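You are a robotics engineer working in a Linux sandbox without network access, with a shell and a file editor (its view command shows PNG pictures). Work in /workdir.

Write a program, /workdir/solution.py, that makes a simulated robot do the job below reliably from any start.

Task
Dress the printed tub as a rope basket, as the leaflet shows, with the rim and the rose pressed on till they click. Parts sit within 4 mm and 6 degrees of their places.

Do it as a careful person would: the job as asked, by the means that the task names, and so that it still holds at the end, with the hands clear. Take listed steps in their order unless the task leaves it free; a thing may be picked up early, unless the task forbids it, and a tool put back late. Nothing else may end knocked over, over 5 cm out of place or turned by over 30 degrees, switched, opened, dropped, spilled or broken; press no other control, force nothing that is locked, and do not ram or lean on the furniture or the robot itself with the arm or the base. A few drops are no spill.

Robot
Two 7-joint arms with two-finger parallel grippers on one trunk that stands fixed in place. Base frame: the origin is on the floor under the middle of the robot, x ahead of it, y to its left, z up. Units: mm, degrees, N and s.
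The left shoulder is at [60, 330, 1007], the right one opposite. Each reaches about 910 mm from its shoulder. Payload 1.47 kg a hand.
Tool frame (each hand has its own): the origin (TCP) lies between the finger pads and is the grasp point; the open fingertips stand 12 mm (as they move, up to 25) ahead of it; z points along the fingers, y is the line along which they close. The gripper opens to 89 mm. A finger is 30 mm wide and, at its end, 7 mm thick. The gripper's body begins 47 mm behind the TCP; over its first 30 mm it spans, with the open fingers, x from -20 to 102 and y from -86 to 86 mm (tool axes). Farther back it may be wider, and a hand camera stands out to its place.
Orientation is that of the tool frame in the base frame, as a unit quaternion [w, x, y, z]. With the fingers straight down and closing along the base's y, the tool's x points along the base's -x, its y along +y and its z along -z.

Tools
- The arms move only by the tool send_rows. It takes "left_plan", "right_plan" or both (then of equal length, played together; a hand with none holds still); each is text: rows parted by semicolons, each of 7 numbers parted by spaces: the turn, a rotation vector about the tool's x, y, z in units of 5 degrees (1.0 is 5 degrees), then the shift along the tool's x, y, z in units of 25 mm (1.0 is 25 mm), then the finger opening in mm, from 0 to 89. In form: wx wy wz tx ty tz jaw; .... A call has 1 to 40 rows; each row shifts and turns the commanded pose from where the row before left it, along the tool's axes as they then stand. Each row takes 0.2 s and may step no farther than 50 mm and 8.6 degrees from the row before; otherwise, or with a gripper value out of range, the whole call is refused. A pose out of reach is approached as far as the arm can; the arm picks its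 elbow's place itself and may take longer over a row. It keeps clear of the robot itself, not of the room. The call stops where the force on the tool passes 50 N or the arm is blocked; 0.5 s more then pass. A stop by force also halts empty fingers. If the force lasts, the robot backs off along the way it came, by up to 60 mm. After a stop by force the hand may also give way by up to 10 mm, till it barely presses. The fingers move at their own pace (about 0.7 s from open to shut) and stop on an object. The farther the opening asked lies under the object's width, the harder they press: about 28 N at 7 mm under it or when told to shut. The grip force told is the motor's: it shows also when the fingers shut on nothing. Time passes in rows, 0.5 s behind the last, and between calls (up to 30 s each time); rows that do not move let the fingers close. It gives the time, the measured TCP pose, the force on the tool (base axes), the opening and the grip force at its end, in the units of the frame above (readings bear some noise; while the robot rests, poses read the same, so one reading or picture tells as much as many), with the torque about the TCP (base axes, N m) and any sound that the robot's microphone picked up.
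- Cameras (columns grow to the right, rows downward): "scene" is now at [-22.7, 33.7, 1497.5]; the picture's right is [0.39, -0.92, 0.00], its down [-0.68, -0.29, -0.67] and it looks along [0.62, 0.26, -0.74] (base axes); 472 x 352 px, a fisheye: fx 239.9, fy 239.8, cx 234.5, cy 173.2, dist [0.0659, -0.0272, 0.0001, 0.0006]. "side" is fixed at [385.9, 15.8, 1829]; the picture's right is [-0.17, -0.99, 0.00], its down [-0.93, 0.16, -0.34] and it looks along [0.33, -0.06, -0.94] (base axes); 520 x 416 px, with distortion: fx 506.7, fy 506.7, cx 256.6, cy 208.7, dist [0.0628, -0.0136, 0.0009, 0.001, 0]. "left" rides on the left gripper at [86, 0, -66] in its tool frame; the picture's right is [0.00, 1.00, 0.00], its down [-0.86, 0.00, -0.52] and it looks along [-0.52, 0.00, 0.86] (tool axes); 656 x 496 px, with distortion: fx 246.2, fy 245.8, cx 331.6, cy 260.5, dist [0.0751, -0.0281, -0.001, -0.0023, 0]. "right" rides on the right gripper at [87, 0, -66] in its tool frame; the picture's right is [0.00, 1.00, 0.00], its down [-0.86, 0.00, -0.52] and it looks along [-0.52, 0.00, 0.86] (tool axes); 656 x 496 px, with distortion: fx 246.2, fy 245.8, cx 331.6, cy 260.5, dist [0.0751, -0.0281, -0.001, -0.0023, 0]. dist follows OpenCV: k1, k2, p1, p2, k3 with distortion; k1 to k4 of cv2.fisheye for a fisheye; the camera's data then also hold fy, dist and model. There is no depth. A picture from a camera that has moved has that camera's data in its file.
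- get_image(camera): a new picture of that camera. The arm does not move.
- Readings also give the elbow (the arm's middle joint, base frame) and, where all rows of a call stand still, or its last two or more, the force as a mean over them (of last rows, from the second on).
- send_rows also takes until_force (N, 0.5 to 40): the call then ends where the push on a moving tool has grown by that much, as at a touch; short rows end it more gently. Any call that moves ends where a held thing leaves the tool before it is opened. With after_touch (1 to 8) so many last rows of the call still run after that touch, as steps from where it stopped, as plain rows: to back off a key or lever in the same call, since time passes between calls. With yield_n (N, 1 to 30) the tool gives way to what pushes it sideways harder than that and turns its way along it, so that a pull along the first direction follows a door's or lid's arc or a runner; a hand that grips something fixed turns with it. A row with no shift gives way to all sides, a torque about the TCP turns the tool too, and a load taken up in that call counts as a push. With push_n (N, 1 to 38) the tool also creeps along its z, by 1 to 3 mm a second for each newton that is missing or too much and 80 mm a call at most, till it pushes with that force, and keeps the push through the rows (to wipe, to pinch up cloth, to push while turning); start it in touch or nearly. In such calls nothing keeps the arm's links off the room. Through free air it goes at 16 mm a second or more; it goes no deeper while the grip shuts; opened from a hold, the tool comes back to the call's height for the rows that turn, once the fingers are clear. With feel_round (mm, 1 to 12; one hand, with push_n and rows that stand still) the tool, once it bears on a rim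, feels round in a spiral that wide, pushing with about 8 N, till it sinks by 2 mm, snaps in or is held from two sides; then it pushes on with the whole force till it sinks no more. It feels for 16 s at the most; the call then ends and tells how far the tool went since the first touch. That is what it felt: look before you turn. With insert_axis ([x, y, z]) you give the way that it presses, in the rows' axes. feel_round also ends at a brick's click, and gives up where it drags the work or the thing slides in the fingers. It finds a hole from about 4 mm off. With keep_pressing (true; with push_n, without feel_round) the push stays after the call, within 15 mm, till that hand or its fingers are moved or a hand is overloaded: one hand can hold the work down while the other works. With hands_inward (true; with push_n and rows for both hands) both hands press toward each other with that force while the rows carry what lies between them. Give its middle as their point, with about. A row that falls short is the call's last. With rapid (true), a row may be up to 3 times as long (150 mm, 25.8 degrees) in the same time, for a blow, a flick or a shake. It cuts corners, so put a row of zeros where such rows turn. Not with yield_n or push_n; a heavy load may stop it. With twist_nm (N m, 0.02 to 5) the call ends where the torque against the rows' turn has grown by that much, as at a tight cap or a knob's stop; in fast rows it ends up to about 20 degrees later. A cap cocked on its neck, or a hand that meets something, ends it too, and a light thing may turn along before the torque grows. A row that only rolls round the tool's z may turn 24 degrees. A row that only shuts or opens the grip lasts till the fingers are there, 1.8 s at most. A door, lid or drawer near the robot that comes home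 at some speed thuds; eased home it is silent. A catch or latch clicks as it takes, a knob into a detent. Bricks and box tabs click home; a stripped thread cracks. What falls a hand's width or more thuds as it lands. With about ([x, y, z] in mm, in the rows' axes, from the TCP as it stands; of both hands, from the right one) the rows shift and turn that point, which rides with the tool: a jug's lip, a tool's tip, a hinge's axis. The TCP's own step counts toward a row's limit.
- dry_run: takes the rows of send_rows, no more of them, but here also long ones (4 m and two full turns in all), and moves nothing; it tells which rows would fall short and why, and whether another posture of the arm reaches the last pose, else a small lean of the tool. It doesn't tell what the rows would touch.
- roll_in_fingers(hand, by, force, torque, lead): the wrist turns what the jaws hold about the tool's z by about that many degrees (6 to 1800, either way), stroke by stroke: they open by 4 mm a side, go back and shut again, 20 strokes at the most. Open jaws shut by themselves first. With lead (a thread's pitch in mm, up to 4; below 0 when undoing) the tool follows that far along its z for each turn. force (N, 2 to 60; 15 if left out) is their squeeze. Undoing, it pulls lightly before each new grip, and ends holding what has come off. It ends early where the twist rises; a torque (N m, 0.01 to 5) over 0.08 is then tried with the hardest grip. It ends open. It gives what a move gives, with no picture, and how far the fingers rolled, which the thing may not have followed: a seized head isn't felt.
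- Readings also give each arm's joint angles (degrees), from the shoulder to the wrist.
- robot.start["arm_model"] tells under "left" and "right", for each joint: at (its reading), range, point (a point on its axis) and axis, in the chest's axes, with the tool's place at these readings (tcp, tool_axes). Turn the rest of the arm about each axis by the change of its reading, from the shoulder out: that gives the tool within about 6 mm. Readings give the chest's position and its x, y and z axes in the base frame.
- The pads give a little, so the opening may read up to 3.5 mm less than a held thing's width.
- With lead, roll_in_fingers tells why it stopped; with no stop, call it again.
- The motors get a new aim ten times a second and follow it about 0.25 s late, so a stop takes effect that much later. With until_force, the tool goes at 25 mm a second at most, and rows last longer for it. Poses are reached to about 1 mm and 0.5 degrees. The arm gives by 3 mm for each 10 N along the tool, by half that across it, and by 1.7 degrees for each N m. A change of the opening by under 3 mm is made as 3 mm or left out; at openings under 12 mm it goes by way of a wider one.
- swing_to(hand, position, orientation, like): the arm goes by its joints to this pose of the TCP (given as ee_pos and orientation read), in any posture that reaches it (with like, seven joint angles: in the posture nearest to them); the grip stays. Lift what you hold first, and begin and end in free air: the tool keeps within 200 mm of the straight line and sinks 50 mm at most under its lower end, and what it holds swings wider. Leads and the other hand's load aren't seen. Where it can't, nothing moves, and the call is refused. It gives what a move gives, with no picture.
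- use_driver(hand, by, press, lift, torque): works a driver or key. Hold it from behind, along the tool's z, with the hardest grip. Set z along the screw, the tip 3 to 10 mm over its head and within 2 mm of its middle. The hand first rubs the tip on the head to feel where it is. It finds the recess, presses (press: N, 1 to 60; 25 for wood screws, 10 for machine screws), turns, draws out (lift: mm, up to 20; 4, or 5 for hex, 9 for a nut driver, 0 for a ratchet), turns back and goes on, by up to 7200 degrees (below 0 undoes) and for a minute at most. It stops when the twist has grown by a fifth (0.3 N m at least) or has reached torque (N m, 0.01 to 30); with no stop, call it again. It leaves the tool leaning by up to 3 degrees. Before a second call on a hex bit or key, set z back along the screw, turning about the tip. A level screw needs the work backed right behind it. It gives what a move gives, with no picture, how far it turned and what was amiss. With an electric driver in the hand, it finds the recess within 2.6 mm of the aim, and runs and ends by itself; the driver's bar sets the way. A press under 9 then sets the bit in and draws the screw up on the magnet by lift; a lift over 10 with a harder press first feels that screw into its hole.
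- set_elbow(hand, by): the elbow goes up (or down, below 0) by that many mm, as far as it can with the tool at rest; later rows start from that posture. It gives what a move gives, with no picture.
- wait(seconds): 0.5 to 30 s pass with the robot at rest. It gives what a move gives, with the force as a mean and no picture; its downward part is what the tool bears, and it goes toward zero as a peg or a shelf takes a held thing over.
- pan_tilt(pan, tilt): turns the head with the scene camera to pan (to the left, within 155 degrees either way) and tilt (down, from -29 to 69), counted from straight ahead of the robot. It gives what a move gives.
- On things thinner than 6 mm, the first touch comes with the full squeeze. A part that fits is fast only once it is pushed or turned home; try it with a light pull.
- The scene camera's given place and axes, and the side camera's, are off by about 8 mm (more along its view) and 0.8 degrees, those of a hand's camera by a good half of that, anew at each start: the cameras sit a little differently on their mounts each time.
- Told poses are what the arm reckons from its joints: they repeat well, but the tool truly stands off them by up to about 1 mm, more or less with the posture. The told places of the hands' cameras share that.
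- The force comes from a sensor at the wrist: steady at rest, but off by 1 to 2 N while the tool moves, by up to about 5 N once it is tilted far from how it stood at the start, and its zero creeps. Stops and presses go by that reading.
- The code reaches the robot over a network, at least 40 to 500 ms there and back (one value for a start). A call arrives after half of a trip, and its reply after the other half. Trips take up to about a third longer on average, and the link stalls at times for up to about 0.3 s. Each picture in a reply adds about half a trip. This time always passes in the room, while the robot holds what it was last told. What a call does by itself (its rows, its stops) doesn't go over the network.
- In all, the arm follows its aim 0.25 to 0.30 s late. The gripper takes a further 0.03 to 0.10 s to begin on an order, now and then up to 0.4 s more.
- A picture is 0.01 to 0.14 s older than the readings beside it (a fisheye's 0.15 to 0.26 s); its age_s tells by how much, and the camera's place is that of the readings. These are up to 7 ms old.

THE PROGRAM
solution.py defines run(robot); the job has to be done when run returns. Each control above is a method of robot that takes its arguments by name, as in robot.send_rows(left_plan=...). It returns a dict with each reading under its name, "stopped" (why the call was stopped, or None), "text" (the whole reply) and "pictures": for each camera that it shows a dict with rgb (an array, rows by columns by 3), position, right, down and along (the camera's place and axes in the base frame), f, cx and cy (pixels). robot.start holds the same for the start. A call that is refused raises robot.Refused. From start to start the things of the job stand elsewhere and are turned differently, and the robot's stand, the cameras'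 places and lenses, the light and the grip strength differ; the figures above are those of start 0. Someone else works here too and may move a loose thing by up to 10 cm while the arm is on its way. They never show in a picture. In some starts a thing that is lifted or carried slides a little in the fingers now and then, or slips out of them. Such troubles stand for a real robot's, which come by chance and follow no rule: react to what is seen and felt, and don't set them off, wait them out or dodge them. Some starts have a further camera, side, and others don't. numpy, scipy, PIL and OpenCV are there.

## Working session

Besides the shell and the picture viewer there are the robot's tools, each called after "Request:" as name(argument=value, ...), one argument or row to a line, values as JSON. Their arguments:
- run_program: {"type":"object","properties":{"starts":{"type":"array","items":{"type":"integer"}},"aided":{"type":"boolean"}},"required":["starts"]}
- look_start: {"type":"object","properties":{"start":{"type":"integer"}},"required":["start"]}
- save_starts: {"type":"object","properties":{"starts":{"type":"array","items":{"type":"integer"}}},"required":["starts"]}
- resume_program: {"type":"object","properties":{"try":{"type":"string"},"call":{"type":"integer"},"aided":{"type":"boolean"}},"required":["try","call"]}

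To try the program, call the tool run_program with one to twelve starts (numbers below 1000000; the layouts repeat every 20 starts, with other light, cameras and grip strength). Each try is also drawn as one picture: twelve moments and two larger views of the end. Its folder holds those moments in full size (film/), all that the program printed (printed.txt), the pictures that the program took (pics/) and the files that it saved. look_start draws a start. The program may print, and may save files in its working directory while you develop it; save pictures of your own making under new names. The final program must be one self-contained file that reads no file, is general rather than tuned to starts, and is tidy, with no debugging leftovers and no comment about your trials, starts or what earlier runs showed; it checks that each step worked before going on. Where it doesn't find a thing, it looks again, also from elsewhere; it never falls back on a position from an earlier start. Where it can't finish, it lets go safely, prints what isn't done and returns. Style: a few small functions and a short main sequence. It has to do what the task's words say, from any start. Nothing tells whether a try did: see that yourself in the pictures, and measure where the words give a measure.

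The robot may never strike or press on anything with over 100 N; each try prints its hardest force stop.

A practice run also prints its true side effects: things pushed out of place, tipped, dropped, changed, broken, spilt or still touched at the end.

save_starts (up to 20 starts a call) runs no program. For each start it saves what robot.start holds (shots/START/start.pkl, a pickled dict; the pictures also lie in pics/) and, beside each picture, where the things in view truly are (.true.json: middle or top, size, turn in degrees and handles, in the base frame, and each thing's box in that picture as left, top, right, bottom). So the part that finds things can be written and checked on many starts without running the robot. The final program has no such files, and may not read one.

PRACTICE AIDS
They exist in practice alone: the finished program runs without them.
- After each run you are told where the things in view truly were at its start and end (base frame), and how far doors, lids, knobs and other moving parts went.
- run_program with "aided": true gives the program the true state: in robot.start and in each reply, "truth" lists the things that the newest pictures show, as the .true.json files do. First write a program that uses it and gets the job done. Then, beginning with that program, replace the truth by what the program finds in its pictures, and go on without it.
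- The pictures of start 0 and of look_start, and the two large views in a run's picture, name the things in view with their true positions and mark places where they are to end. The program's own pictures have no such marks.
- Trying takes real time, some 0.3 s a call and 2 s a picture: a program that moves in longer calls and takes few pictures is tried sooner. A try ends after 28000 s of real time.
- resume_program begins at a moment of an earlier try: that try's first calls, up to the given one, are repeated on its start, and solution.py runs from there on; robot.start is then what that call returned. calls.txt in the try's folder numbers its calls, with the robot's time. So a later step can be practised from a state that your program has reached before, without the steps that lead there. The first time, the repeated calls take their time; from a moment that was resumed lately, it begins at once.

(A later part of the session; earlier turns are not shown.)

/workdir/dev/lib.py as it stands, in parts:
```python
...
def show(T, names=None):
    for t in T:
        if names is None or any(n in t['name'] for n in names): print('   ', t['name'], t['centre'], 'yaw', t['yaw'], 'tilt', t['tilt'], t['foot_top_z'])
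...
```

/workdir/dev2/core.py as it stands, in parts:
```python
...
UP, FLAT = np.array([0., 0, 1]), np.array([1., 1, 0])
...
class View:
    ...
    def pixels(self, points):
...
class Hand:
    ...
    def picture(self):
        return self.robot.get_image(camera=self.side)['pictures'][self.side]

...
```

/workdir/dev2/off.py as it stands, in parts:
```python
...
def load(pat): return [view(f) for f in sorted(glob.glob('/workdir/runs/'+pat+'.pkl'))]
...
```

```bash
cd /workdir; cat dev2/core.py
```

```text
"""Dresses the printed tub as a rope basket, guided by the two hand cameras.

Lengths are in mm and angles in degrees. A pose of a round thing is (x, y, z, tilt about x,
tilt about y) of the middle of its underside.
"""
from collections import namedtuple
from itertools import product

import cv2
import numpy as np
from scipy.ndimage import maximum_filter
from scipy.spatial.transform import Rotation

ORDER = ['braid', 'braid', 'plait', 'pearl', 'plait', 'braid', 'rim', 'lid', 'rose']
HOOPS, PRESSED = ORDER[:6], ('rim', 'rose')
UP, FLAT = np.array([0., 0, 1]), np.array([1., 1, 0])
RANDOM = np.random.default_rng(0)

# An outline is a list of circles: radius, height on the side toward the camera, height on the
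# far side (NONE where it is hidden), and how the colour inside differs from that outside.
WARM, RED, DARK = np.array([[7, 0, -7], [2, -2, 0], [-1.5, -1.5, -1.5]])
ANY, NONE = None, np.nan
BARE_TUB = [(44.5, 134.7, 134.8, DARK), (45.4, NONE, 134.4, ANY)]
TUB_WITH_RIM = [(57.6, 126.6, 133.6, RED), (46.6, 138, 133, -RED)]
TUB_UNDER_LID = [(56.5, 132, NONE, RED), (46.5, 139, NONE, -RED)]
TUB_WITH_LID = [(8.3, 142.1, 154.3, WARM), (54.8, 136.6, NONE, -RED), (56.5, 131, NONE, RED)]
TUB_WITH_ROSE = [(11.6, 166.7, 178.3, RED)]
HELD_ROSE = [(9.6, 8.6, NONE, RED), (11.5, -0.3, NONE, DARK)]
TOPS = [BARE_TUB] * 7 + [TUB_WITH_RIM, TUB_WITH_LID, TUB_WITH_ROSE]  # before each step, and at the end
TUB_FOOT, TUB_TOP, PRINT_TOP = 8, 165, 112

# The fingers take a part `pinch` from its axis, their tips `grip` over its underside, where it is
# `width` thick. It meets the tub `meets` over the board and then sinks freely by `sinks`.
Part = namedtuple('Part', 'height radius pinch grip width meets sinks outline')
PARTS = {
    'braid': Part(25, 59, 54, 15, 9, 135, 15, [(58.1, 3.1, 22, WARM), (57.9, 3, 22.5, -DARK), (50.2, 21.7, 0.6, -WARM)]),
    'plait': Part(12, 59, 54, 5, 9, 135, 5, [(58.2, 2.3, 8.6, WARM), (57.8, 3, 8.6, -DARK), (50.5, 10.2, 0.5, -WARM)]),
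    'pearl': Part(14, 59, 54, 6, 9, 135, 6, [(58.7, 5.3, 8.4, WARM), (57.3, 3.5, 9, -DARK), (50.7, 11.6, 0, -WARM)]),
    'rim': Part(16, 58, 51, 6, 13, 135, 4, [(56.7, 9, 13, RED), (45.5, 14.7, 11.8, -RED)]),
    'lid': Part(32, 56, 0, 18, 18, 138, 7, [(55.4, 6.4, 10.5, WARM), (55.3, 8.6, 10.8, -DARK), (8.2, 10.7, 23.7, WARM)]),
    'rose': Part(27, 16, 0, 6, 31, 163, 6.3, [(11.6, 10.7, 22.3, RED)]),
}
Found = namedtuple('Found', 'score kind pose')

# The hand, in its tool frame.
FINGERTIP = np.array([0, 0, 24.4])
MOUNT = np.array([86.3, 0, -65.7])
MOUNT_AXES = np.array([[0, 1, 0], [-0.8561, 0, -0.5169], [-0.5169, 0, 0.8561]])
BODY = np.mgrid[-20:110:4j, -86:86:5j, -47:-140:3j].reshape(3, -1).T
LOOKOUTS = [(600, 300), (690, 270), (540, 170), (620, 430)]
HOVER, CARRY = 22, 45


class Mishap(Exception):
    """A step did not work out and has to be tried again."""


def turn(axis, degrees):
    return Rotation.from_euler(axis, degrees, degrees=True).as_matrix()


def attitude(heading, lean=0, roll=0):
    """Fingers down, their tips leaning toward the heading, rolled about their own axis."""
    return turn('z', heading) @ turn('y', 180 - lean) @ turn('z', roll)


def azimuth(vector):
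    return np.degrees(np.arctan2(vector[1], vector[0]))


def wrap(degrees):
    return (degrees + 180) % 360 - 180


def apart(a, b):
    """Distance as seen from above."""
    return np.linalg.norm(a[..., :2] - b[..., :2], axis=-1)


def frames(poses):
    return Rotation.from_rotvec(poses[..., 3:5] @ np.eye(2, 3), degrees=True).as_matrix()


def spokes(count):
    angles = np.linspace(0, 2 * np.pi, count, endpoint=False)
    return np.stack([np.cos(angles), np.sin(angles), 0 * angles], 1)


# ---------------------------------------------------------------- seeing

class View:
    """A picture in log colours, with the place and axes of its camera."""

    def __init__(self, picture, eye, axes):
        self.picture, self.eye, self.axes = picture, eye, axes
        self.log = np.log(cv2.GaussianBlur(picture['rgb'].astype(np.float32), (0, 0), 0.7) + 8)

    def pixels(self, points):
        lens, k = self.picture, [float(v) for v in self.picture['dist']]
        x, y, z = np.moveaxis(((points - self.eye) @ self.axes.T).astype(np.float32), -1, 0)
        x, y = x / np.maximum(z, 1), y / np.maximum(z, 1)
        r2 = np.minimum(x * x + y * y, 3)
        scale = 1 + r2 * (k[0] + r2 * k[1]) + 2 * (k[2] * y + k[3] * x)
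        return (np.float32(lens['f'] * (x * scale + k[3] * r2) + lens['cx']),
                np.float32(lens['fy'] * (y * scale + k[2] * r2) + lens['cy']))

    def colour(self, points):
        return cv2.remap(self.log, *self.pixels(points), cv2.INTER_LINEAR, borderValue=[np.nan] * 3)

    def contrast(self, inner, outer, hue):
        """How clearly the inner points differ from the outer ones by this hue, from -1 to 1."""
        change = self.colour(inner) - self.colour(outer)
        amount = 3 * np.linalg.norm(change, axis=-1) if hue is ANY else change @ hue
        return np.nan_to_num(amount / (1 + abs(amount)))


def match(views, outline, poses, gap, count=72):
    """The mean contrast across each circle of the outline (rows) at each pose (columns)."""
    axes = frames(poses)
    out = spokes(count) @ axes.transpose(0, 2, 1)
    scores = np.zeros((len(outline), len(poses)))
    for view in views:
        facing = np.einsum('nki,ni->nk', out, view.eye - poses[:, :3])
        for score, (radius, near, far, hue) in zip(scores, outline):
            z = np.where(facing > radius, near, far)
            used = np.isfinite(z)
            points = poses[:, None, :3] + radius * out + np.nan_to_num(z)[..., None] * axes[:, None, :, 2]
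            score += (used * view.contrast(points - gap * out, points + gap * out, hue)).sum(1) / (used.sum(1) + 1)
    return scores / len(views)


def search(score, guess, spread, gaps=(3, 0.8), rounds=18):
    """Cross-entropy search for the best score, sampling ever closer to the edges."""
    mean, cov = np.array(guess, float), np.diag(np.square(spread, dtype=float))
    for gap in np.geomspace(*gaps, rounds):
        tries = RANDOM.multivariate_normal(mean, cov, 200)
        best = tries[np.argsort(-score(tries, gap))[:25]]
        cov = 0.3 * cov + 0.7 * (best - mean).T @ (best - mean) / len(best)
        mean = best.mean(0)
    return mean


def fit(views, outline, guess, spread):
    """The best pose near the guess and its score, in which no circle may be missing."""
    guess, scale = np.r_[guess, 0, 0][:5], np.maximum(spread, 0.1)

    def score(poses, gap):
        return match(views, outline, poses, gap).mean(0) - 0.002 * np.log1p(((poses - guess) / scale) ** 2).sum(1)

    pose = search(score, guess, spread)
    circles = match(views, outline, pose[None], 1.5)
    return pose, min(circles.mean(), 3 * circles.min())


def scan(views, outline, heights, count):
    """The likeliest level poses of an outline at these heights, anywhere before the robot."""
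    poses = np.moveaxis(np.meshgrid(heights, np.r_[400:940:5.5], np.r_[-600:600:5.5], indexing='ij'), 0, -1)
    poses = poses @ np.eye(5)[[2, 0, 1]]
    scores = np.array([match(views, outline, layer.reshape(-1, 5), 3, 20).mean(0) for layer in poses])
    scores = scores.reshape(poses.shape[:3])
    scores[scores < maximum_filter(scores, 7)] = -1
    return list(poses.reshape(-1, 5)[np.argsort(-scores, None)[:count]])


def calibrate(pictures):
    """The camera's true place and axes on the hand, from the outline of the open fingers."""
    sides = [([15, 51.5, -1], [15, 51.5, 11], [0, 1, 0]), ([15, 52.5, -17], [15, 52.5, -6], [0, 1, 0]),
             ([15, 46.5, 11.7], [15, 50.5, 11.7], [0, 0, 1]), ([-12, 44.3, 11.9], [12, 44.3, 11.9], [0, -1, 0]),
             ([-13.9, 44.3, -18], [-13.9, 44.3, 9], [0, -1, 0])]
    points = np.vstack([np.linspace(a, b, 8) * [1, s, 1] for a, b, _ in sides for s in (1, -1)])
    out = np.vstack([np.tile(normal, (8, 1)) * [1, s, 1] for _, _, normal in sides for s in (1, -1)])
    view = View(dict(pictures[0], rgb=np.max([p['rgb'] for p in pictures], 0)), MOUNT, MOUNT_AXES)

    def score(errors, gap):
        seen = points + np.cross(np.radians(errors[:, None, 3:]), points - MOUNT) - errors[:, None, :3]
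        return view.contrast(seen - gap * out, seen + gap * out, DARK / 3).mean(1) - 0.006 * (errors[:, 3:] ** 2).sum(1)

    errors = np.array([search(score, np.zeros(6), [5, 4, 6, 0.3, 0.3, 0.3], (5, 0.6), 30) for _ in range(4)])
    error = errors[np.argmax(score(errors, 0.6))]
    twist = Rotation.from_rotvec(error[3:], degrees=True).as_matrix()
    return MOUNT + error[:3] @ twist, MOUNT_AXES @ twist


def beaded(view, pose):
    """Whether a hoop shows the rhythm of the 26 pearls."""
    light = view.colour((pose[:3] + (58 * spokes(240) + 7 * UP) @ frames(pose).T)[None])[0].mean(-1)
    rhythm = abs(np.fft.rfft(np.nan_to_num(light, nan=np.nan_to_num(light).mean())))
    return rhythm[25:28].max() > 4 * np.median(rhythm[16:36])


def survey(views, kinds, tub, spread, guesses=()):
    """The loose parts of these kinds that the views show, the surest first."""
    found = []
    for view in views:
        for kind in dict.fromkeys(kinds):
            part = PARTS[kind]
            for guess in [*guesses, *scan([view], part.outline, [tub[2]], 4)]:
                pose, score = fit([view], part.outline, guess, spread)
                sure = score > {'rim': 0.35, 'rose': 0.45}.get(kind, 0.2)
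                if sure and apart(pose, tub) > part.radius + 40 and (kind not in HOOPS or beaded(view, pose) == (kind == 'pearl')):
                    found.append(Found(score + (kind == 'rim'), kind, pose))
    found.sort(key=lambda f: -f.score)
    return [f for i, f in enumerate(found) if all(apart(f.pose, surer.pose) > 25 for surer in found[:i])]


def covered_height(views, tub):
    """How far up the tub its green and yellow print is hidden by hoops."""
    heights, printed = np.arange(TUB_FOOT, PRINT_TOP), 0
    for view in views:
        out = spokes(72) @ turn('z', azimuth(view.eye - tub)).T
        colours = view.colour(tub + 50 * out[np.r_[-7:8]] + heights[:, None, None] * UP)
        printed = printed + (colours @ [-1, 2, -1] > 0.35).mean(1) / len(views)
    return min(heights[printed > 0.4], default=PRINT_TOP)


# ---------------------------------------------------------------- moving

class Hand:
    def __init__(self, robot, side):
        self.robot, self.side, self.sign, self.jaw = robot, side, 1 if side == 'left' else -1, 89
        self.shoulder = np.array([60., 330 * self.sign, 1007])
        self.mount = MOUNT, MOUNT_AXES
        self.read(robot.start)

    def read(self, reply):
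        self.pos = np.array(reply[self.side + '_ee_pos'], float)
        self.rot = Rotation.from_quat(np.roll(reply[self.side + '_orientation'], -1)).as_matrix()
        self.width, self.push = reply[self.side + '_gripper_width'], reply[self.side + '_contact_force'][2]
        self.snapped = 'snap' in reply['text']

    def bearing(self, pos):
        return azimuth(pos - self.shoulder)

    def roll(self, pos, rot):
        """Roughly the angle of the last wrist joint."""
        return wrap(azimuth(rot[:, 1]) + 90 - self.bearing(pos))

    def reaches(self, pos, rot):
        x, y, z = pos - 247 * rot[:, 2] - self.shoulder
        return np.hypot(np.hypot(x, z) - 76, y) < 638 and abs(self.roll(pos, rot)) < 166

    def move(self, pos=None, rot=None, jaw=None, step=40, rest=1, touch=None):
        """Goes straight to a pose, or till it touches with that force, turning the way the wrist allows."""
        pos, rot = self.pos if pos is None else pos, self.rot if rot is None else rot
        self.jaw = self.jaw if jaw is None else jaw
        spin = self.bearing(pos) + self.roll(pos, rot) - self.bearing(self.pos) - self.roll(self.pos, self.rot)
        tilt = Rotation.from_matrix(self.rot.T @ turn('z', -spin) @ rot)
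        count = min(40 - rest, 1 + int(max(np.linalg.norm(pos - self.pos) / step, (abs(spin) + np.degrees(tilt.magnitude())) / 8)))
        path = [turn('z', spin * t) @ self.rot @ Rotation.from_rotvec(t * tilt.as_rotvec()).as_matrix()
                for t in np.linspace(0, 1, count + 1)]
        rows = [[*Rotation.from_matrix(a.T @ b).as_rotvec(degrees=True) / 5, *(pos - self.pos) @ a / count / 25]
                for a, b in zip(path, path[1:])] + [[0] * 6] * rest
        plan = '; '.join(' '.join('%.4f' % value for value in [*row, self.jaw]) for row in rows)
        self.read(self.robot.send_rows(**{self.side + '_plan': plan}, **({'until_force': touch} if touch else {})))
        if self.jaw == 0 and self.width < 3:
            raise Mishap('the fingers are empty')
        if not touch and np.linalg.norm(pos - self.pos) > 8:
            raise Mishap('the %s hand fell short' % self.side)

    def go_to_lookout(self, number=0, swing=False):
        x, y = LOOKOUTS[number % len(LOOKOUTS)]
        pos, rot = np.array([x, y * self.sign, 1010.]), turn('x', -15 * self.sign) @ attitude(0, 20, 180)
        if swing:
            quaternion = np.roll(Rotation.from_matrix(rot).as_quat(), 1)
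            self.read(self.robot.swing_to(hand=self.side, position=pos.tolist(), orientation=quaternion.tolist(),
                                          like=[0, 0, 0, 110, 0, 50, 0]))
        self.move(pos, rot, 89, rest=2)

    def picture(self):
        return self.robot.get_image(camera=self.side)['pictures'][self.side]

    def look(self):
        eye, axes = self.mount
        return View(self.picture(), self.pos + self.rot @ eye, axes @ self.rot.T)

    def wake(self):
        """Goes to the lookout and calibrates the camera on the way."""
        pictures = [self.robot.start['pictures'][self.side]]
        for number in (1, 0):
            self.go_to_lookout(number, swing=number == 1)
            pictures.append(self.picture())
        self.mount = calibrate(pictures)

    def withdraw(self, board):
        """Lets go, rises clear of everything and returns to the lookout."""
        if self.jaw == 0:
            self.move(jaw=self.width + 15, rest=2)
        try:
            self.move(self.pos + max(15, board + 215 - self.pos[2]) * UP, step=25, rest=0)
            self.go_to_lookout()
        except Mishap:
            self.go_to_lookout(swing=True)

    def press(self):
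        """Presses straight down till something snaps or resists, then eases off. Tells whether it snapped."""
        start, sent = self.pos, np.zeros(3)
        for _ in range(14):
            aim = start * FLAT + (self.pos[2] - 4) * UP
            sent += aim - self.pos
            self.move(aim, step=2)
            if self.snapped or self.push > 36:
                break
        snapped = self.snapped
        self.move(self.pos - sent, step=6, touch=40)
        return snapped


def grasp(hand, part, heading):
    """How the hand holds a level part: the TCP from the middle of its underside, and the tool's axes."""
    rot = attitude(heading, 0, 90 * hand.sign) if part.pinch else attitude(heading, 16)
    return turn('z', heading) @ [-part.pinch, 0, part.grip] - rot @ FINGERTIP, rot


def room(pos, rot, opening, tub, others):
    """The least clearance of the gripper from the tub and of the fingertips from other parts."""
    tips = pos + (FINGERTIP + [[x, y * (opening / 2 + 7), 0] for x in (-15, 0, 15) for y in (-1, 1)]) @ rot.T
    body = np.vstack([pos + BODY @ rot.T, tips])
    gaps = [*apart(body[body[:, 2] < tub[2] + TUB_TOP], tub) - 62]
    return min(gaps + [apart(tips, other.pose).min() - PARTS[other.kind].radius for other in others])


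def home_heading(hand, part, tub):
    """The heading at which the hand reaches over the tub most easily."""
    return hand.bearing(tub) + (0 if part.pinch else 27 * hand.sign)


def plan_route(hand, part, pose, heading, tub):
    """The tool's poses from the grasp, low over the board and up beside the tub, to over its top."""
    offset, rot = grasp(hand, part, heading)
    home = home_heading(hand, part, tub)
    top_offset, top_rot = grasp(hand, part, home + np.clip(heading - home, -10, 10))
    axes, lifted = frames(pose), pose[:3] + CARRY * UP
    beside = tub * FLAT + (pose[:3] - tub) * FLAT * min(1, 160 / apart(pose, tub))
    top = (tub[2] + part.meets + HOVER) * UP
    return [(pose[:3] + axes @ offset, axes @ rot), (lifted + axes @ offset, axes @ rot),
            (beside + lifted[2] * UP + offset, rot), (beside + top + offset, rot), (tub * FLAT + top + top_offset, top_rot)]


def choose_grasp(hands, kind, parts, tub):
    """The part, hand and heading that leave room to spare and turn the part least."""
    part, options = PARTS[kind], []
    for target, hand, change in product([f for f in parts if f.kind == kind], hands, range(-180, 180, 10)):
        heading, others = home_heading(hand, part, tub) + change, [f for f in parts if f is not target]
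        route = plan_route(hand, part, target.pose, heading, tub)
        clearance = min(room(*route[0], part.width + 18, tub, others), room(*route[2], part.width, tub, []))
        if all(hand.reaches(*pose) for pose in route) and clearance > -10:
            crossing = max(0, hand.sign * (tub[1] - target.pose[1]))
            options.append((abs(change) + 20 * max(0, 6 - clearance) + crossing - 100 * target.score, target, hand, heading))
    if not options:
        raise Mishap('no %s is in sight and reach' % kind)
    return min(options, key=lambda option: option[0])[1:]


# ---------------------------------------------------------------- the job

class Job:
    def __init__(self, hands):
        self.hands, self.step, self.tub, self.boards, self.snapped = hands, 0, None, [], set()

    @property
    def kind(self):
        return ORDER[self.step]

    def look_round(self, attempt):
        for hand in self.hands if attempt else ():
            hand.go_to_lookout(attempt)
        return [hand.look() for hand in self.hands]

    def find_board(self, views):
        """The height of the board, from the red rim that lies on it."""
        outline = PARTS['rim'].outline
        pose, score = max((fit([view], outline, guess, [6, 6, 12, 0, 0]) for view in views
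                           for guess in scan([view], outline, np.r_[640:860:25], 2)), key=lambda result: result[1])
        if score < 0.5:
            raise Mishap('the rim is not to be seen')
        self.tub = pose[2] * UP

    def find_tub(self, views, outline, least=0.3):
        pose, score = fit(views, outline, self.tub, [4, 4, 0, 0, 0])
        if score < least:
            pose, score = max((fit(views, outline, guess, [4, 4, 0, 0, 0]) for guess in scan(views, outline, [self.tub[2]], 3)),
                              key=lambda result: result[1])
        if score < least:
            raise Mishap('the tub is not to be seen')
        self.tub = pose[:3]

    def in_place(self, views):
        """Whether the part of this step sits on the tub."""
        if self.kind in HOOPS:
            self.find_tub(views, BARE_TUB)
            due = min(PRINT_TOP, TUB_FOOT + sum(PARTS[kind].height for kind in HOOPS[:self.step + 1]))
            return covered_height(views, self.tub) > due - 6
        return fit(views, TOPS[self.step + 1], self.tub, [4, 4, 0, 0, 0])[1] > 0.33

    def approach(self, hand, target, heading):
        """Hovers over the part, looking again till it lies where it is expected. Gives the route."""
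        part = PARTS[target.kind]
        pos, rot = plan_route(hand, part, target.pose, heading, self.tub)[0]
        hand.move(pos * FLAT + (self.tub[2] + 215) * UP, rot, part.width + 18, rest=0)
        pos, rot = plan_route(hand, part, target.pose, heading, self.tub)[1]
        hand.move(pos - part.grip * UP, rot, rest=2)
        spread = [5, 5, 2.5] + [3 * (target.kind != 'rose')] * 2
        seen = survey([hand.look()], ORDER[self.step:], self.tub, spread, [target.pose])
        pose = next((f.pose for f in seen if f.kind == target.kind and apart(f.pose, target.pose) < 15), None)
        if pose is None:
            raise Mishap('the %s is not where it was' % target.kind)
        if np.hypot(*pose[3:]) < 3 and abs(pose[2] - self.tub[2]) < 5:
            self.boards.append(pose[2])
            self.tub[2] = np.median(self.boards)
            pose[3:] = 0
        return plan_route(hand, part, pose, heading, self.tub)

    def pick(self, hand, pose):
        pos, rot = pose
        hand.move(pos - 25 * rot[:, 2], rot, step=15)
        hand.move(pos, rot, step=5, rest=2, touch=5)
        if np.linalg.norm(hand.pos - pos) > 3:
            raise Mishap('the fingers met something')
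        hand.move(jaw=0, rest=3)
        if abs(hand.width - PARTS[self.kind].width) > 4:
            raise Mishap('the grasp is not right')

    def seat(self, hand, hover):
        """Centres the held part over the tub and lowers it, feeling whether it goes in."""
        part, (pos, rot) = PARTS[self.kind], hover
        held = rot.T @ (self.tub * FLAT + (self.tub[2] + part.meets + HOVER) * UP - pos)
        for probe in ([0, 0], [0, 0], [2.5, 0], [-2.5, 0], [0, 2.5], [0, -2.5]):
            hand.move(pos, rot, rest=2)
            view = hand.look()
            self.find_tub([view], TUB_UNDER_LID if self.kind == 'lid' else TOPS[self.step])
            under = hand.pos + hand.rot @ held
            if self.kind == 'rose':
                under = fit([view], HELD_ROSE, under, [1.5, 1.5, 0, 0, 0])[0][:3]
            pos = hand.pos + (self.tub - under) * FLAT
            meets = pos + np.r_[probe, self.tub[2] + part.meets - under[2]]
            hand.move(meets + 8 * UP, rot, step=15)
            hand.move(meets - (part.sinks + 3) * UP, rot, step=2, touch=4)
            if meets[2] - hand.pos[2] > part.sinks - 2.7:
                if self.kind != 'rose':
                    return hand.move(hand.pos + 2.5 * UP)
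                if hand.press():
                    return self.snapped.add('rose')
            hand.move(hand.pos * FLAT + pos[2] * UP, step=5)
        raise Mishap('the %s does not go on' % self.kind)

    def put_on(self, views):
        """Fetches the part of this step and sets it on the tub."""
        self.find_tub(views, TOPS[self.step])
        parts = survey(views, ORDER[self.step:], self.tub, [4, 4, 0, 0, 0])
        target, hand, heading = choose_grasp(self.hands, self.kind, parts, self.tub)
        passed = []
        try:
            route = self.approach(hand, target, heading)
            self.pick(hand, route[0])
            for pose, following in zip(route, route[1:]):
                passed.append(pose)
                hand.move(*following, step=25, rest=0)
            self.seat(hand, route[-1])
        except Mishap:
            if passed and hand.width > 3:
                put_back(hand, passed)
            raise
        finally:
            hand.withdraw(self.tub[2])

    def press_rim(self):
        """Presses the rim home with the tips of the open fingers, one on either side."""
        hand = self.hands[0 if self.tub[1] > -20 else 1]
        rot = attitude(-15 * hand.sign, 15, 180)
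        try:
            hand.move(self.tub + [-12, 0, 216], rot, rest=2)
            self.find_tub([hand.look()], TUB_WITH_RIM, 0.5)
            top = self.tub + 138 * UP - rot @ [-15, 0, 12]
            hand.move(top + 9 * UP, rot, step=15)
            hand.move(top - 5 * UP, rot, step=2, touch=4)
            if not hand.press():
                raise Mishap('the rim does not snap')
            self.snapped.add('rim')
        finally:
            hand.withdraw(self.tub[2])

    def work(self, lookout):
        """Looks at how things stand and does the next thing that is due."""
        views = self.look_round(lookout)
        if self.tub is None:
            self.find_board(views)
        while self.step < len(ORDER) and self.in_place(views) and (self.kind not in PRESSED or self.kind in self.snapped):
            self.step += 1
        if self.step == len(ORDER):
            return
        if self.kind == 'rim' and self.in_place(views):
            self.press_rim()
        else:
            self.put_on(views)


def put_back(hand, route):
    """Carries a held part back along its route and lowers it till it touches."""
    for pos, rot in route[:0:-1]:
        hand.move(pos, rot, step=25)
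    hand.move(route[0][0] - 2 * UP, route[0][1], step=3, touch=4)


def run(robot):
    hands = [Hand(robot, 'left'), Hand(robot, 'right')]
    for hand in hands:
        hand.wake()
    job, tries, lookout = Job(hands), [], 0
    while job.step < len(ORDER) and tries.count(job.step) < 9:
        tries.append(job.step)
        try:
            job.work(lookout)
            lookout = 0
        except (Mishap, robot.Refused) as mishap:
            print('Trying again:', mishap)
            lookout += 1
    print('Not done: ' + ', '.join(ORDER[job.step:]) if job.step < len(ORDER) else 'The basket is dressed.')
```

```bash
cd /workdir; cat dev2/dbg.py; cat dev2/mk.sh; cat dev2/off.py; ls dev2 runs; nproc
```

```text
# ======== development harness
import pickle, time as _time
np.set_printoptions(precision=1, suppress=True, linewidth=170)
NM={'braid hoop':'braid','plait hoop':'plait','pearl hoop':'pearl','satin rim':'rim','coiled tub lid':'lid','rose knob':'rose','printed tub':'tub'}
HT=dict(braid=25,plait=12,pearl=14,rim=16,lid=32,rose=27,tub=135)
G=dict(t=0,truth=[],job=None,n=0,log=open('log.txt','w'))
def P(*a):
    print('%.0f'%G['t'],*a,file=G['log']); G['log'].flush()
def things(T): return [(NM[t['name']],np.array([*t['centre'][:2],(t['foot_top_z'][0]+t['foot_top_z'][1]-HT[NM[t['name']]])/2]),t['tilt']) for t in T or [] if t['name'] in NM]
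def versus(kind,pose):
    c=[t for t in G['truth'] if t[0]==kind]
    if not c: return '?'
    t=min(c,key=lambda t:np.linalg.norm(t[1]-pose[:3])); return 'err %s tilt %s'%(pose[:3]-t[1],t[2])
_read=Hand.read
def read(s,r):
    _read(s,r); G['t']=r['time']; s.rep=r
    ex=[l[:75] for l in r['text'].split('\n') if l and not l.startswith(('time','left_','right_','chest','head','left joints','right joints','truth'))]
    if ex and r['time']>0: P('    ',s.side,s.pos,'F %.1f'%s.push,'w',s.width,ex)
Hand.read=read
def picture(s):
    r=s.robot.get_image(camera=s.side); G['truth']=things(r.get('truth'))+[t for t in G['truth'] if s.side=='right' and s.pos[2]>1000]; G['n']+=1
    j=G['job']
    pickle.dump(dict(pic=r['pictures'][s.side],truth=r.get('truth'),pose=(s.pos,s.rot),side=s.side,width=s.width,mount=s.mount,tub=None if j is None or j.tub is None else j.tub.copy(),step=j and j.step),
        open('%03d_%s_%s.pkl'%(G['n'],s.side[0],(ORDER+['end'])[j.step] if j else 'cal'),'wb'))
    return r['pictures'][s.side]
Hand.picture=picture
def wrapf(owner,name,after):
    f=globals()[name] if owner is None else getattr(owner,name)
    def g(*a,**k):
        try: r=f(*a,**k)
        except Mishap as m: P('  ',name,'MISHAP',m); raise
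        after(r,*a,**k); return r
    if owner is None: globals()[name]=g
    else: setattr(owner,name,g)
_init=Job.__init__
def init(s,*a): _init(s,*a); G['job']=s
Job.__init__=init
_fit=fit
def fit(v,o,g,s):
    r=_fit(v,o,g,s); G['last']=r
    if o is HELD_ROSE: P('   held rose',r[0][:3]-g[:3],'%.2f'%r[1],versus('rose',r[0]))
    return r
wrapf(None,'survey',lambda r,v,k,*a:P('   survey #%d'%G['n'],' | '.join('%s %s %.2f%s'%(f.kind,f.pose if f.kind==k[0] else f.pose[:2].round(),f.score,' '+versus(f.kind,f.pose) if f.kind==k[0] and len(v)==1 else '') for f in r)))
wrapf(None,'covered_height',lambda r,*a:P('   covered',r))
wrapf(None,'choose_grasp',lambda r,*a:P('   grasp',r[0].pose[:2],r[1].side,round(r[2])))
wrapf(Job,'find_board',lambda r,s,*a:P('   board',s.tub))
wrapf(Job,'find_tub',lambda r,s,*a:P('   tub #%d'%G['n'],s.tub,'%.2f'%G['last'][1],versus('tub',s.tub)))
wrapf(Job,'in_place',lambda r,s,*a:P('== step',s.step,s.kind,'in place',r,'' if s.kind in HOOPS else '%s %.2f'%(G['last'][0][:3]-s.tub,G['last'][1])))
wrapf(Job,'pick',lambda r,s,h,route:P('   picked',h.width,h.pos-route[0]))
for n in ('approach','seat','put_on','press_rim'): wrapf(Job,n,lambda *a:None)
wrapf(Hand,'press',lambda r,s:P('   press',r,s.pos))
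#!/bin/bash
cd /workdir/dev2; cat core.py dbg.py "$@" > ../solution.py
import sys,glob,pickle,time
sys.path.insert(0,'/workdir/dev2')
from core import *
import core
np.set_printoptions(precision=1, suppress=True, linewidth=190)
NM={'braid hoop':'braid','plait hoop':'plait','pearl hoop':'pearl','satin rim':'rim','coiled tub lid':'lid','rose knob':'rose','printed tub':'tub'}
HT=dict(braid=25,plait=12,pearl=14,rim=16,lid=32,rose=27,tub=135)
ld=lambda f:pickle.load(open(f,'rb'))
OLD=['014_start3']+['015_start%d'%s for s in (0,1,4,5,6,7)]
CAL=ld('/tmp/cals.pkl')
def view(f):
    d=ld(f); p,R=d['pose']; e,A=d['mount'] if 'mount' in d else CAL[f.split('/')[-2],d['side'][0]][:2]
    v=View(d['pic'],p+R@e,A@R.T); v.name=f.split('/')[-2]+'/'+f.split('/')[-1][:-4]; v.p,v.R,v.width,v.d=p,R,d['width'],d
    v.things=[(NM[t['name']],np.array([*t['centre'][:2],(t['foot_top_z'][0]+t['foot_top_z'][1]-HT[NM[t['name']]])/2]),t['tilt']) for t in d['truth'] or [] if t['name'] in NM]
    return v
def load(pat): return [view(f) for f in sorted(glob.glob('/workdir/runs/'+pat+'.pkl'))]
def draw(v,edges,pose,im=None,s=2,col=(255,0,255)):
    if im is None: im=cv2.resize((255*(v.picture['rgb']/255.)**.7).astype(np.uint8),None,fx=s,fy=s,interpolation=cv2.INTER_CUBIC)
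    pose=np.r_[pose,0,0][:5]; A=frames(pose); out=spokes(72)@A.T
    for r,n,f,h in edges:
        z=np.where(out@(v.eye-pose[:3])>r,n,f); P=(pose[:3]+r*out+z[:,None]*A[:,2])[np.isfinite(z)]
        for u,w in zip(*v.pixels(P)): cv2.circle(im,(int(((u+.5)*s-.5)*16),int(((w+.5)*s-.5)*16)),16,col,-1,cv2.LINE_AA,4)
    return im
from scipy.optimize import minimize
N=np.nan
def tubof(v): 
    t=[t for t in v.things if t[0]=='tub']; return t[0][1] if t else None
def topof(v):
    tub=tubof(v)
    if tub is None: return None
    on=[t for t in v.things if apart(t[1],tub)<6 and t[0]!='tub' and t[2]<3 and t[1][2]-tub[2]<{'rim':126,'lid':135,'rose':159}.get(t[0],110)]
    return max(on,key=lambda t:t[1][2])[0] if on else 'none'
def refit(pairs,edges,gap=1.0):
    out=[]
    for e in edges:
        x0=np.array(e[:3],float); ok=np.isfinite(x0)
        def f(x):
            y=x0.copy(); y[ok]=x
            return -np.mean([match([v],[(*y,e[3])],np.r_[p,0,0][None],gap)[0,0] for v,p in pairs])+2e-4*((x-x0[ok])**2).sum()
        r=minimize(f,x0[ok],method='Nelder-Mead',options=dict(xatol=.05,fatol=1e-4,initial_simplex=x0[ok]+np.vstack([np.zeros(ok.sum()),1.5*np.eye(ok.sum())])))
        y=x0.copy(); y[ok]=r.x; out.append((*y.round(1),e[3])); print('    ',y.round(1),'%.2f -> %.2f'%(-f(x0[ok]),-r.fun))
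    return out
def trial(tag,pairs,edges,spread,noise,lim=5):
    E=[];S=[]
    for v,p in pairs:
        q,s=fit([v],edges,np.r_[p,0,0]+np.random.uniform(-1,1,5)*noise,spread); E.append(q-np.r_[p,0,0]); S.append(s)
        if np.abs(E[-1][:3]).max()>lim: print('      ',v.name,E[-1],round(s,2))
    E=np.array(E); print('  ',tag,'n',len(E),'mean',E.mean(0)[:3],'sd',E.std(0)[:3],'max',abs(E).max(0),'score %.2f min %.2f max %.2f'%(np.mean(S),min(S),max(S)))
    return E
dev2:
core.py
dbg.py
mk.sh
off.py
t1.py
t2.py
t3.py

runs:
002_start5
004_start0
005_start1
006_start0
007_start0
008_start1
009_start2
010_start2
011_start2
012_start2
013_start3
014_start3
015_start0
015_start1
015_start4
015_start5
015_start6
015_start7
016_start3
017_start3
018_start3
019_start3
020_start3
021_start3
022_start1
023_start0
023_start2
023_start4
023_start5
023_start8
023_start9
2
```

```bash
cd /workdir; grep -v 'stops so far' runs/023_start9/log.txt | cut -c1-260 | sed -n 1,200p | grep -n '' | sed -n 25,75p; ls runs/023_start9
```

```text
25:110    tub #14 [715.4  -2.5 748.9] 0.44 err [ 0.4  0.5 -0.1] tilt 0
26:110    covered 57
27:110 == step 1 braid in place True 
28:110    tub #14 [715.4  -2.5 748.9] 0.44 err [ 0.4  0.5 -0.1] tilt 0
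29:110    covered 57
30:110 == step 2 plait in place False 
31:110    tub #14 [715.4  -2.5 748.9] 0.44 err [ 0.4  0.5 -0.1] tilt 0
32:110    survey #14 rim [752. 339.] 1.69 | rose [589. -20.] 0.60 | plait [603.1 338.7 748.9   0.    0. ] 0.56 | plait [ 601.9 -339.6  748.9    0.     0. ] 0.50 | pearl [ 752. -340.] 0.49 | lid [ 602. -191.] 0.47 | braid [ 752. -190.] 0.41
33:110    grasp [603.1 338.7] left -27
34:123    survey #15 rose [ 769. -249.] 0.56 | plait [608.8 264.8 748.8  -0.6   0.3] 0.41 err [-0.2  2.8 -0.2] tilt 0 | plait [757.6 336.2 748.9   2.    1.9] 0.25 err [148.6  74.2  -0.1] tilt 0
35:123    approach MISHAP the plait is not where it was
36:133    put_on MISHAP the plait is not where it was
37:136    tub #17 [716.5  -2.8 748.9] 0.45 err [ 1.5  0.2 -0.1] tilt 0
38:136    covered 57
39:136 == step 2 plait in place False 
40:136    tub #17 [716.4  -2.8 748.9] 0.44 err [ 1.4  0.2 -0.1] tilt 0
41:136    survey #17 rim [753. 338.] 1.69 | rose [590. -20.] 0.57 | pearl [ 752. -340.] 0.52 | plait [612.3 251.3 748.9   0.    0. ] 0.51 | lid [ 603. -191.] 0.47 | braid [ 753. -190.] 0.44 | plait [ 603.  -339.9  748.9    0.     0. ] 0.41
42:136    grasp [612.3 251.3] left -27
43:150    survey #18 plait [609.9 252.6 748.8  -0.   -0.4] 0.54 err [-0.1  0.6 -0.2] tilt 0
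44:160    picked 8.8 [-0.5 -0.9  0.5]
45:168    tub #19 [714.3  -2.4 748.8] 0.48 err [-0.7  0.6 -0.2] tilt 0
46:172      left [666.   21.9 908.7] F 0.5 w 8.8 ['stopped in row 10 (left hand): the force on the tool changed by as much as ']
47:180    tub #21 [716.2  -4.5 748.8] 0.52 err [ 1.2 -1.5 -0.2] tilt 0
48:180    covered 56
49:180 == step 2 plait in place False 
50:180    tub #21 [716.3  -4.6 748.8] 0.52 err [ 1.3 -1.6 -0.2] tilt 0
51:180    survey #21 rim [753. 339.] 1.69 | rose [589. -20.] 0.60 | pearl [ 753. -340.] 0.52 | lid [ 604. -191.] 0.47 | braid [ 753. -190.] 0.44 | plait [ 603.2 -340.3  748.8    0.     0. ] 0.41
52:180    grasp [ 603.2 -340.3] right 26
53:193    survey #22 plait [ 601.5 -340.3  748.4    0.2   -0.1] 0.51 err [-0.5 -0.3 -0.6] tilt 0 | lid [ 601. -190.] 0.39 | plait [ 752.  -338.3  746.2   -0.2    0.9] 0.23 err [150.    1.7  -2.8] tilt 0
54:205    picked 8.8 [ 0.1 -0.1  0.1]
55:214    tub #23 [715.   -3.3 748.8] 0.49 err [-0.  -0.3 -0.2] tilt 0
56:225    tub #25 [716.9  -2.4 748.8] 0.44 err [ 0.9 -0.4 -0.2] tilt 0
57:225    covered 81
58:225 == step 2 plait in place True 
59:225    tub #25 [716.9  -2.4 748.8] 0.44 err [ 0.9 -0.4 -0.2] tilt 0
60:225    covered 81
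61:225 == step 3 pearl in place True 
62:225    tub #25 [716.9  -2.4 748.8] 0.44 err [ 0.9 -0.4 -0.2] tilt 0
63:225    covered 81
64:225 == step 4 plait in place False 
65:225    tub #25 [716.9  -2.4 748.8] 0.44 err [ 0.9 -0.4 -0.2] tilt 0
66:225    survey #25 rim [753. 339.] 1.69 | rose [589. -20.] 0.59 | lid [ 602. -191.] 0.46 | braid [ 752. -190.] 0.41
67:225    choose_grasp MISHAP no plait is in sight and reach
68:225    put_on MISHAP no plait is in sight and reach
69:237    tub #27 [717.5  -1.8 748.8] 0.45 err [ 1.5  0.2 -0.2] tilt 0
70:237    covered 81
71:237 == step 4 plait in place False 
72:237    tub #27 [717.5  -1.8 748.8] 0.45 err [ 1.5  0.2 -0.2] tilt 0
73:237    survey #27 rim [753. 339.] 1.69 | rose [590. -19.] 0.60 | lid [ 603. -191.] 0.48 | braid [ 753. -190.] 0.44
74:237    choose_grasp MISHAP no plait is in sight and reach
75:237    put_on MISHAP no plait is in sight and reach
001_l_cal.pkl
002_l_cal.pkl
003_r_cal.pkl
004_r_cal.pkl
005_l_braid.pkl
006_r_braid.pkl
007_l_braid.pkl
008_l_braid.pkl
009_l_braid.pkl
010_r_braid.pkl
011_l_braid.pkl
012_l_braid.pkl
013_l_braid.pkl
014_r_braid.pkl
015_l_plait.pkl
016_l_plait.pkl
017_r_plait.pkl
018_l_plait.pkl
019_l_plait.pkl
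020_l_plait.pkl
021_r_plait.pkl
022_r_plait.pkl
023_r_plait.pkl
024_l_plait.pkl
025_r_plait.pkl
026_l_plait.pkl
027_r_plait.pkl
028_l_plait.pkl
029_r_plait.pkl
030_l_plait.pkl
031_r_plait.pkl
032_l_plait.pkl
033_l_plait.pkl
034_r_plait.pkl
035_l_plait.pkl
036_r_plait.pkl
037_l_plait.pkl
038_r_plait.pkl
039_l_plait.pkl
040_r_plait.pkl
041_l_plait.pkl
042_l_plait.pkl
043_r_plait.pkl
044_l_plait.pkl
045_r_plait.pkl
046_r_plait.pkl
calls.txt
film
film.png
log.txt
pics
printed.txt
solution.py
```

```bash
cd /workdir; cat > dev2/show.py <<'E'
import sys
from off import *
# usage: show.py out cols scale pat [pat..]  crops around tub if TUB env
import os
out,cols,sc=sys.argv[1],int(sys.argv[2]),float(sys.argv[3])
ims=[]
for pat in sys.argv[4:]:
  for v in load(pat):
    im=(255*(v.picture['rgb']/255.)**.75).astype(np.uint8)
    k=os.environ.get('AT')
    if k:
        t=[t for t in v.things if t[0]==k]
        c=(t[0][1] if t else v.d['tub'])+(70*UP if k=='tub' else 0)
        u,w=v.pixels(c); h=int(os.environ.get('H',80))
        im=cv2.getRectSubPix(im,(2*h,2*h),(float(u),float(w)))
    im=cv2.resize(im,None,fx=sc,fy=sc,interpolation=cv2.INTER_CUBIC)
    cv2.putText(im,v.name[4:],(4,14),0,.45,(255,255,0),1,cv2.LINE_AA); ims.append(im)
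while len(ims)%cols: ims.append(ims[0]*0)
cv2.imwrite('/workdir/v/'+out,np.vstack([np.hstack(ims[i:i+cols]) for i in range(0,len(ims),cols)])[...,::-1])
E
cd dev2; AT=tub H=80 python show.py a.png 3 2.6 '023_start9/01[34]*' '023_start9/02[0145]*'; python -c "
from off import *
for v in load('023_start9/02[04]*'): print(v.name,[(t[0],t[1],t[2]) for t in v.things if t[0] in('plait','braid','tub')])"
```

```text
023_start9/020_l_plait [('tub', array([715.,  -3., 749.]), 0), ('braid', array([715.,  -2., 757.]), 0), ('braid', array([ 752., -190.,  749.]), 0), ('plait', array([716.,  -3., 860.]), 11), ('plait', array([ 602., -340.,  749.]), 0), ('braid', array([715.,  -2., 782.]), 0)]
023_start9/024_l_plait [('tub', array([716.,  -2., 749.]), 0), ('braid', array([716.,  -2., 757.]), 0), ('braid', array([ 752., -190.,  749.]), 0), ('plait', array([715.,  -1., 807.]), 0), ('plait', array([715.,  -1., 819.]), 0), ('braid', array([715.,  -1., 782.]), 0)]
```

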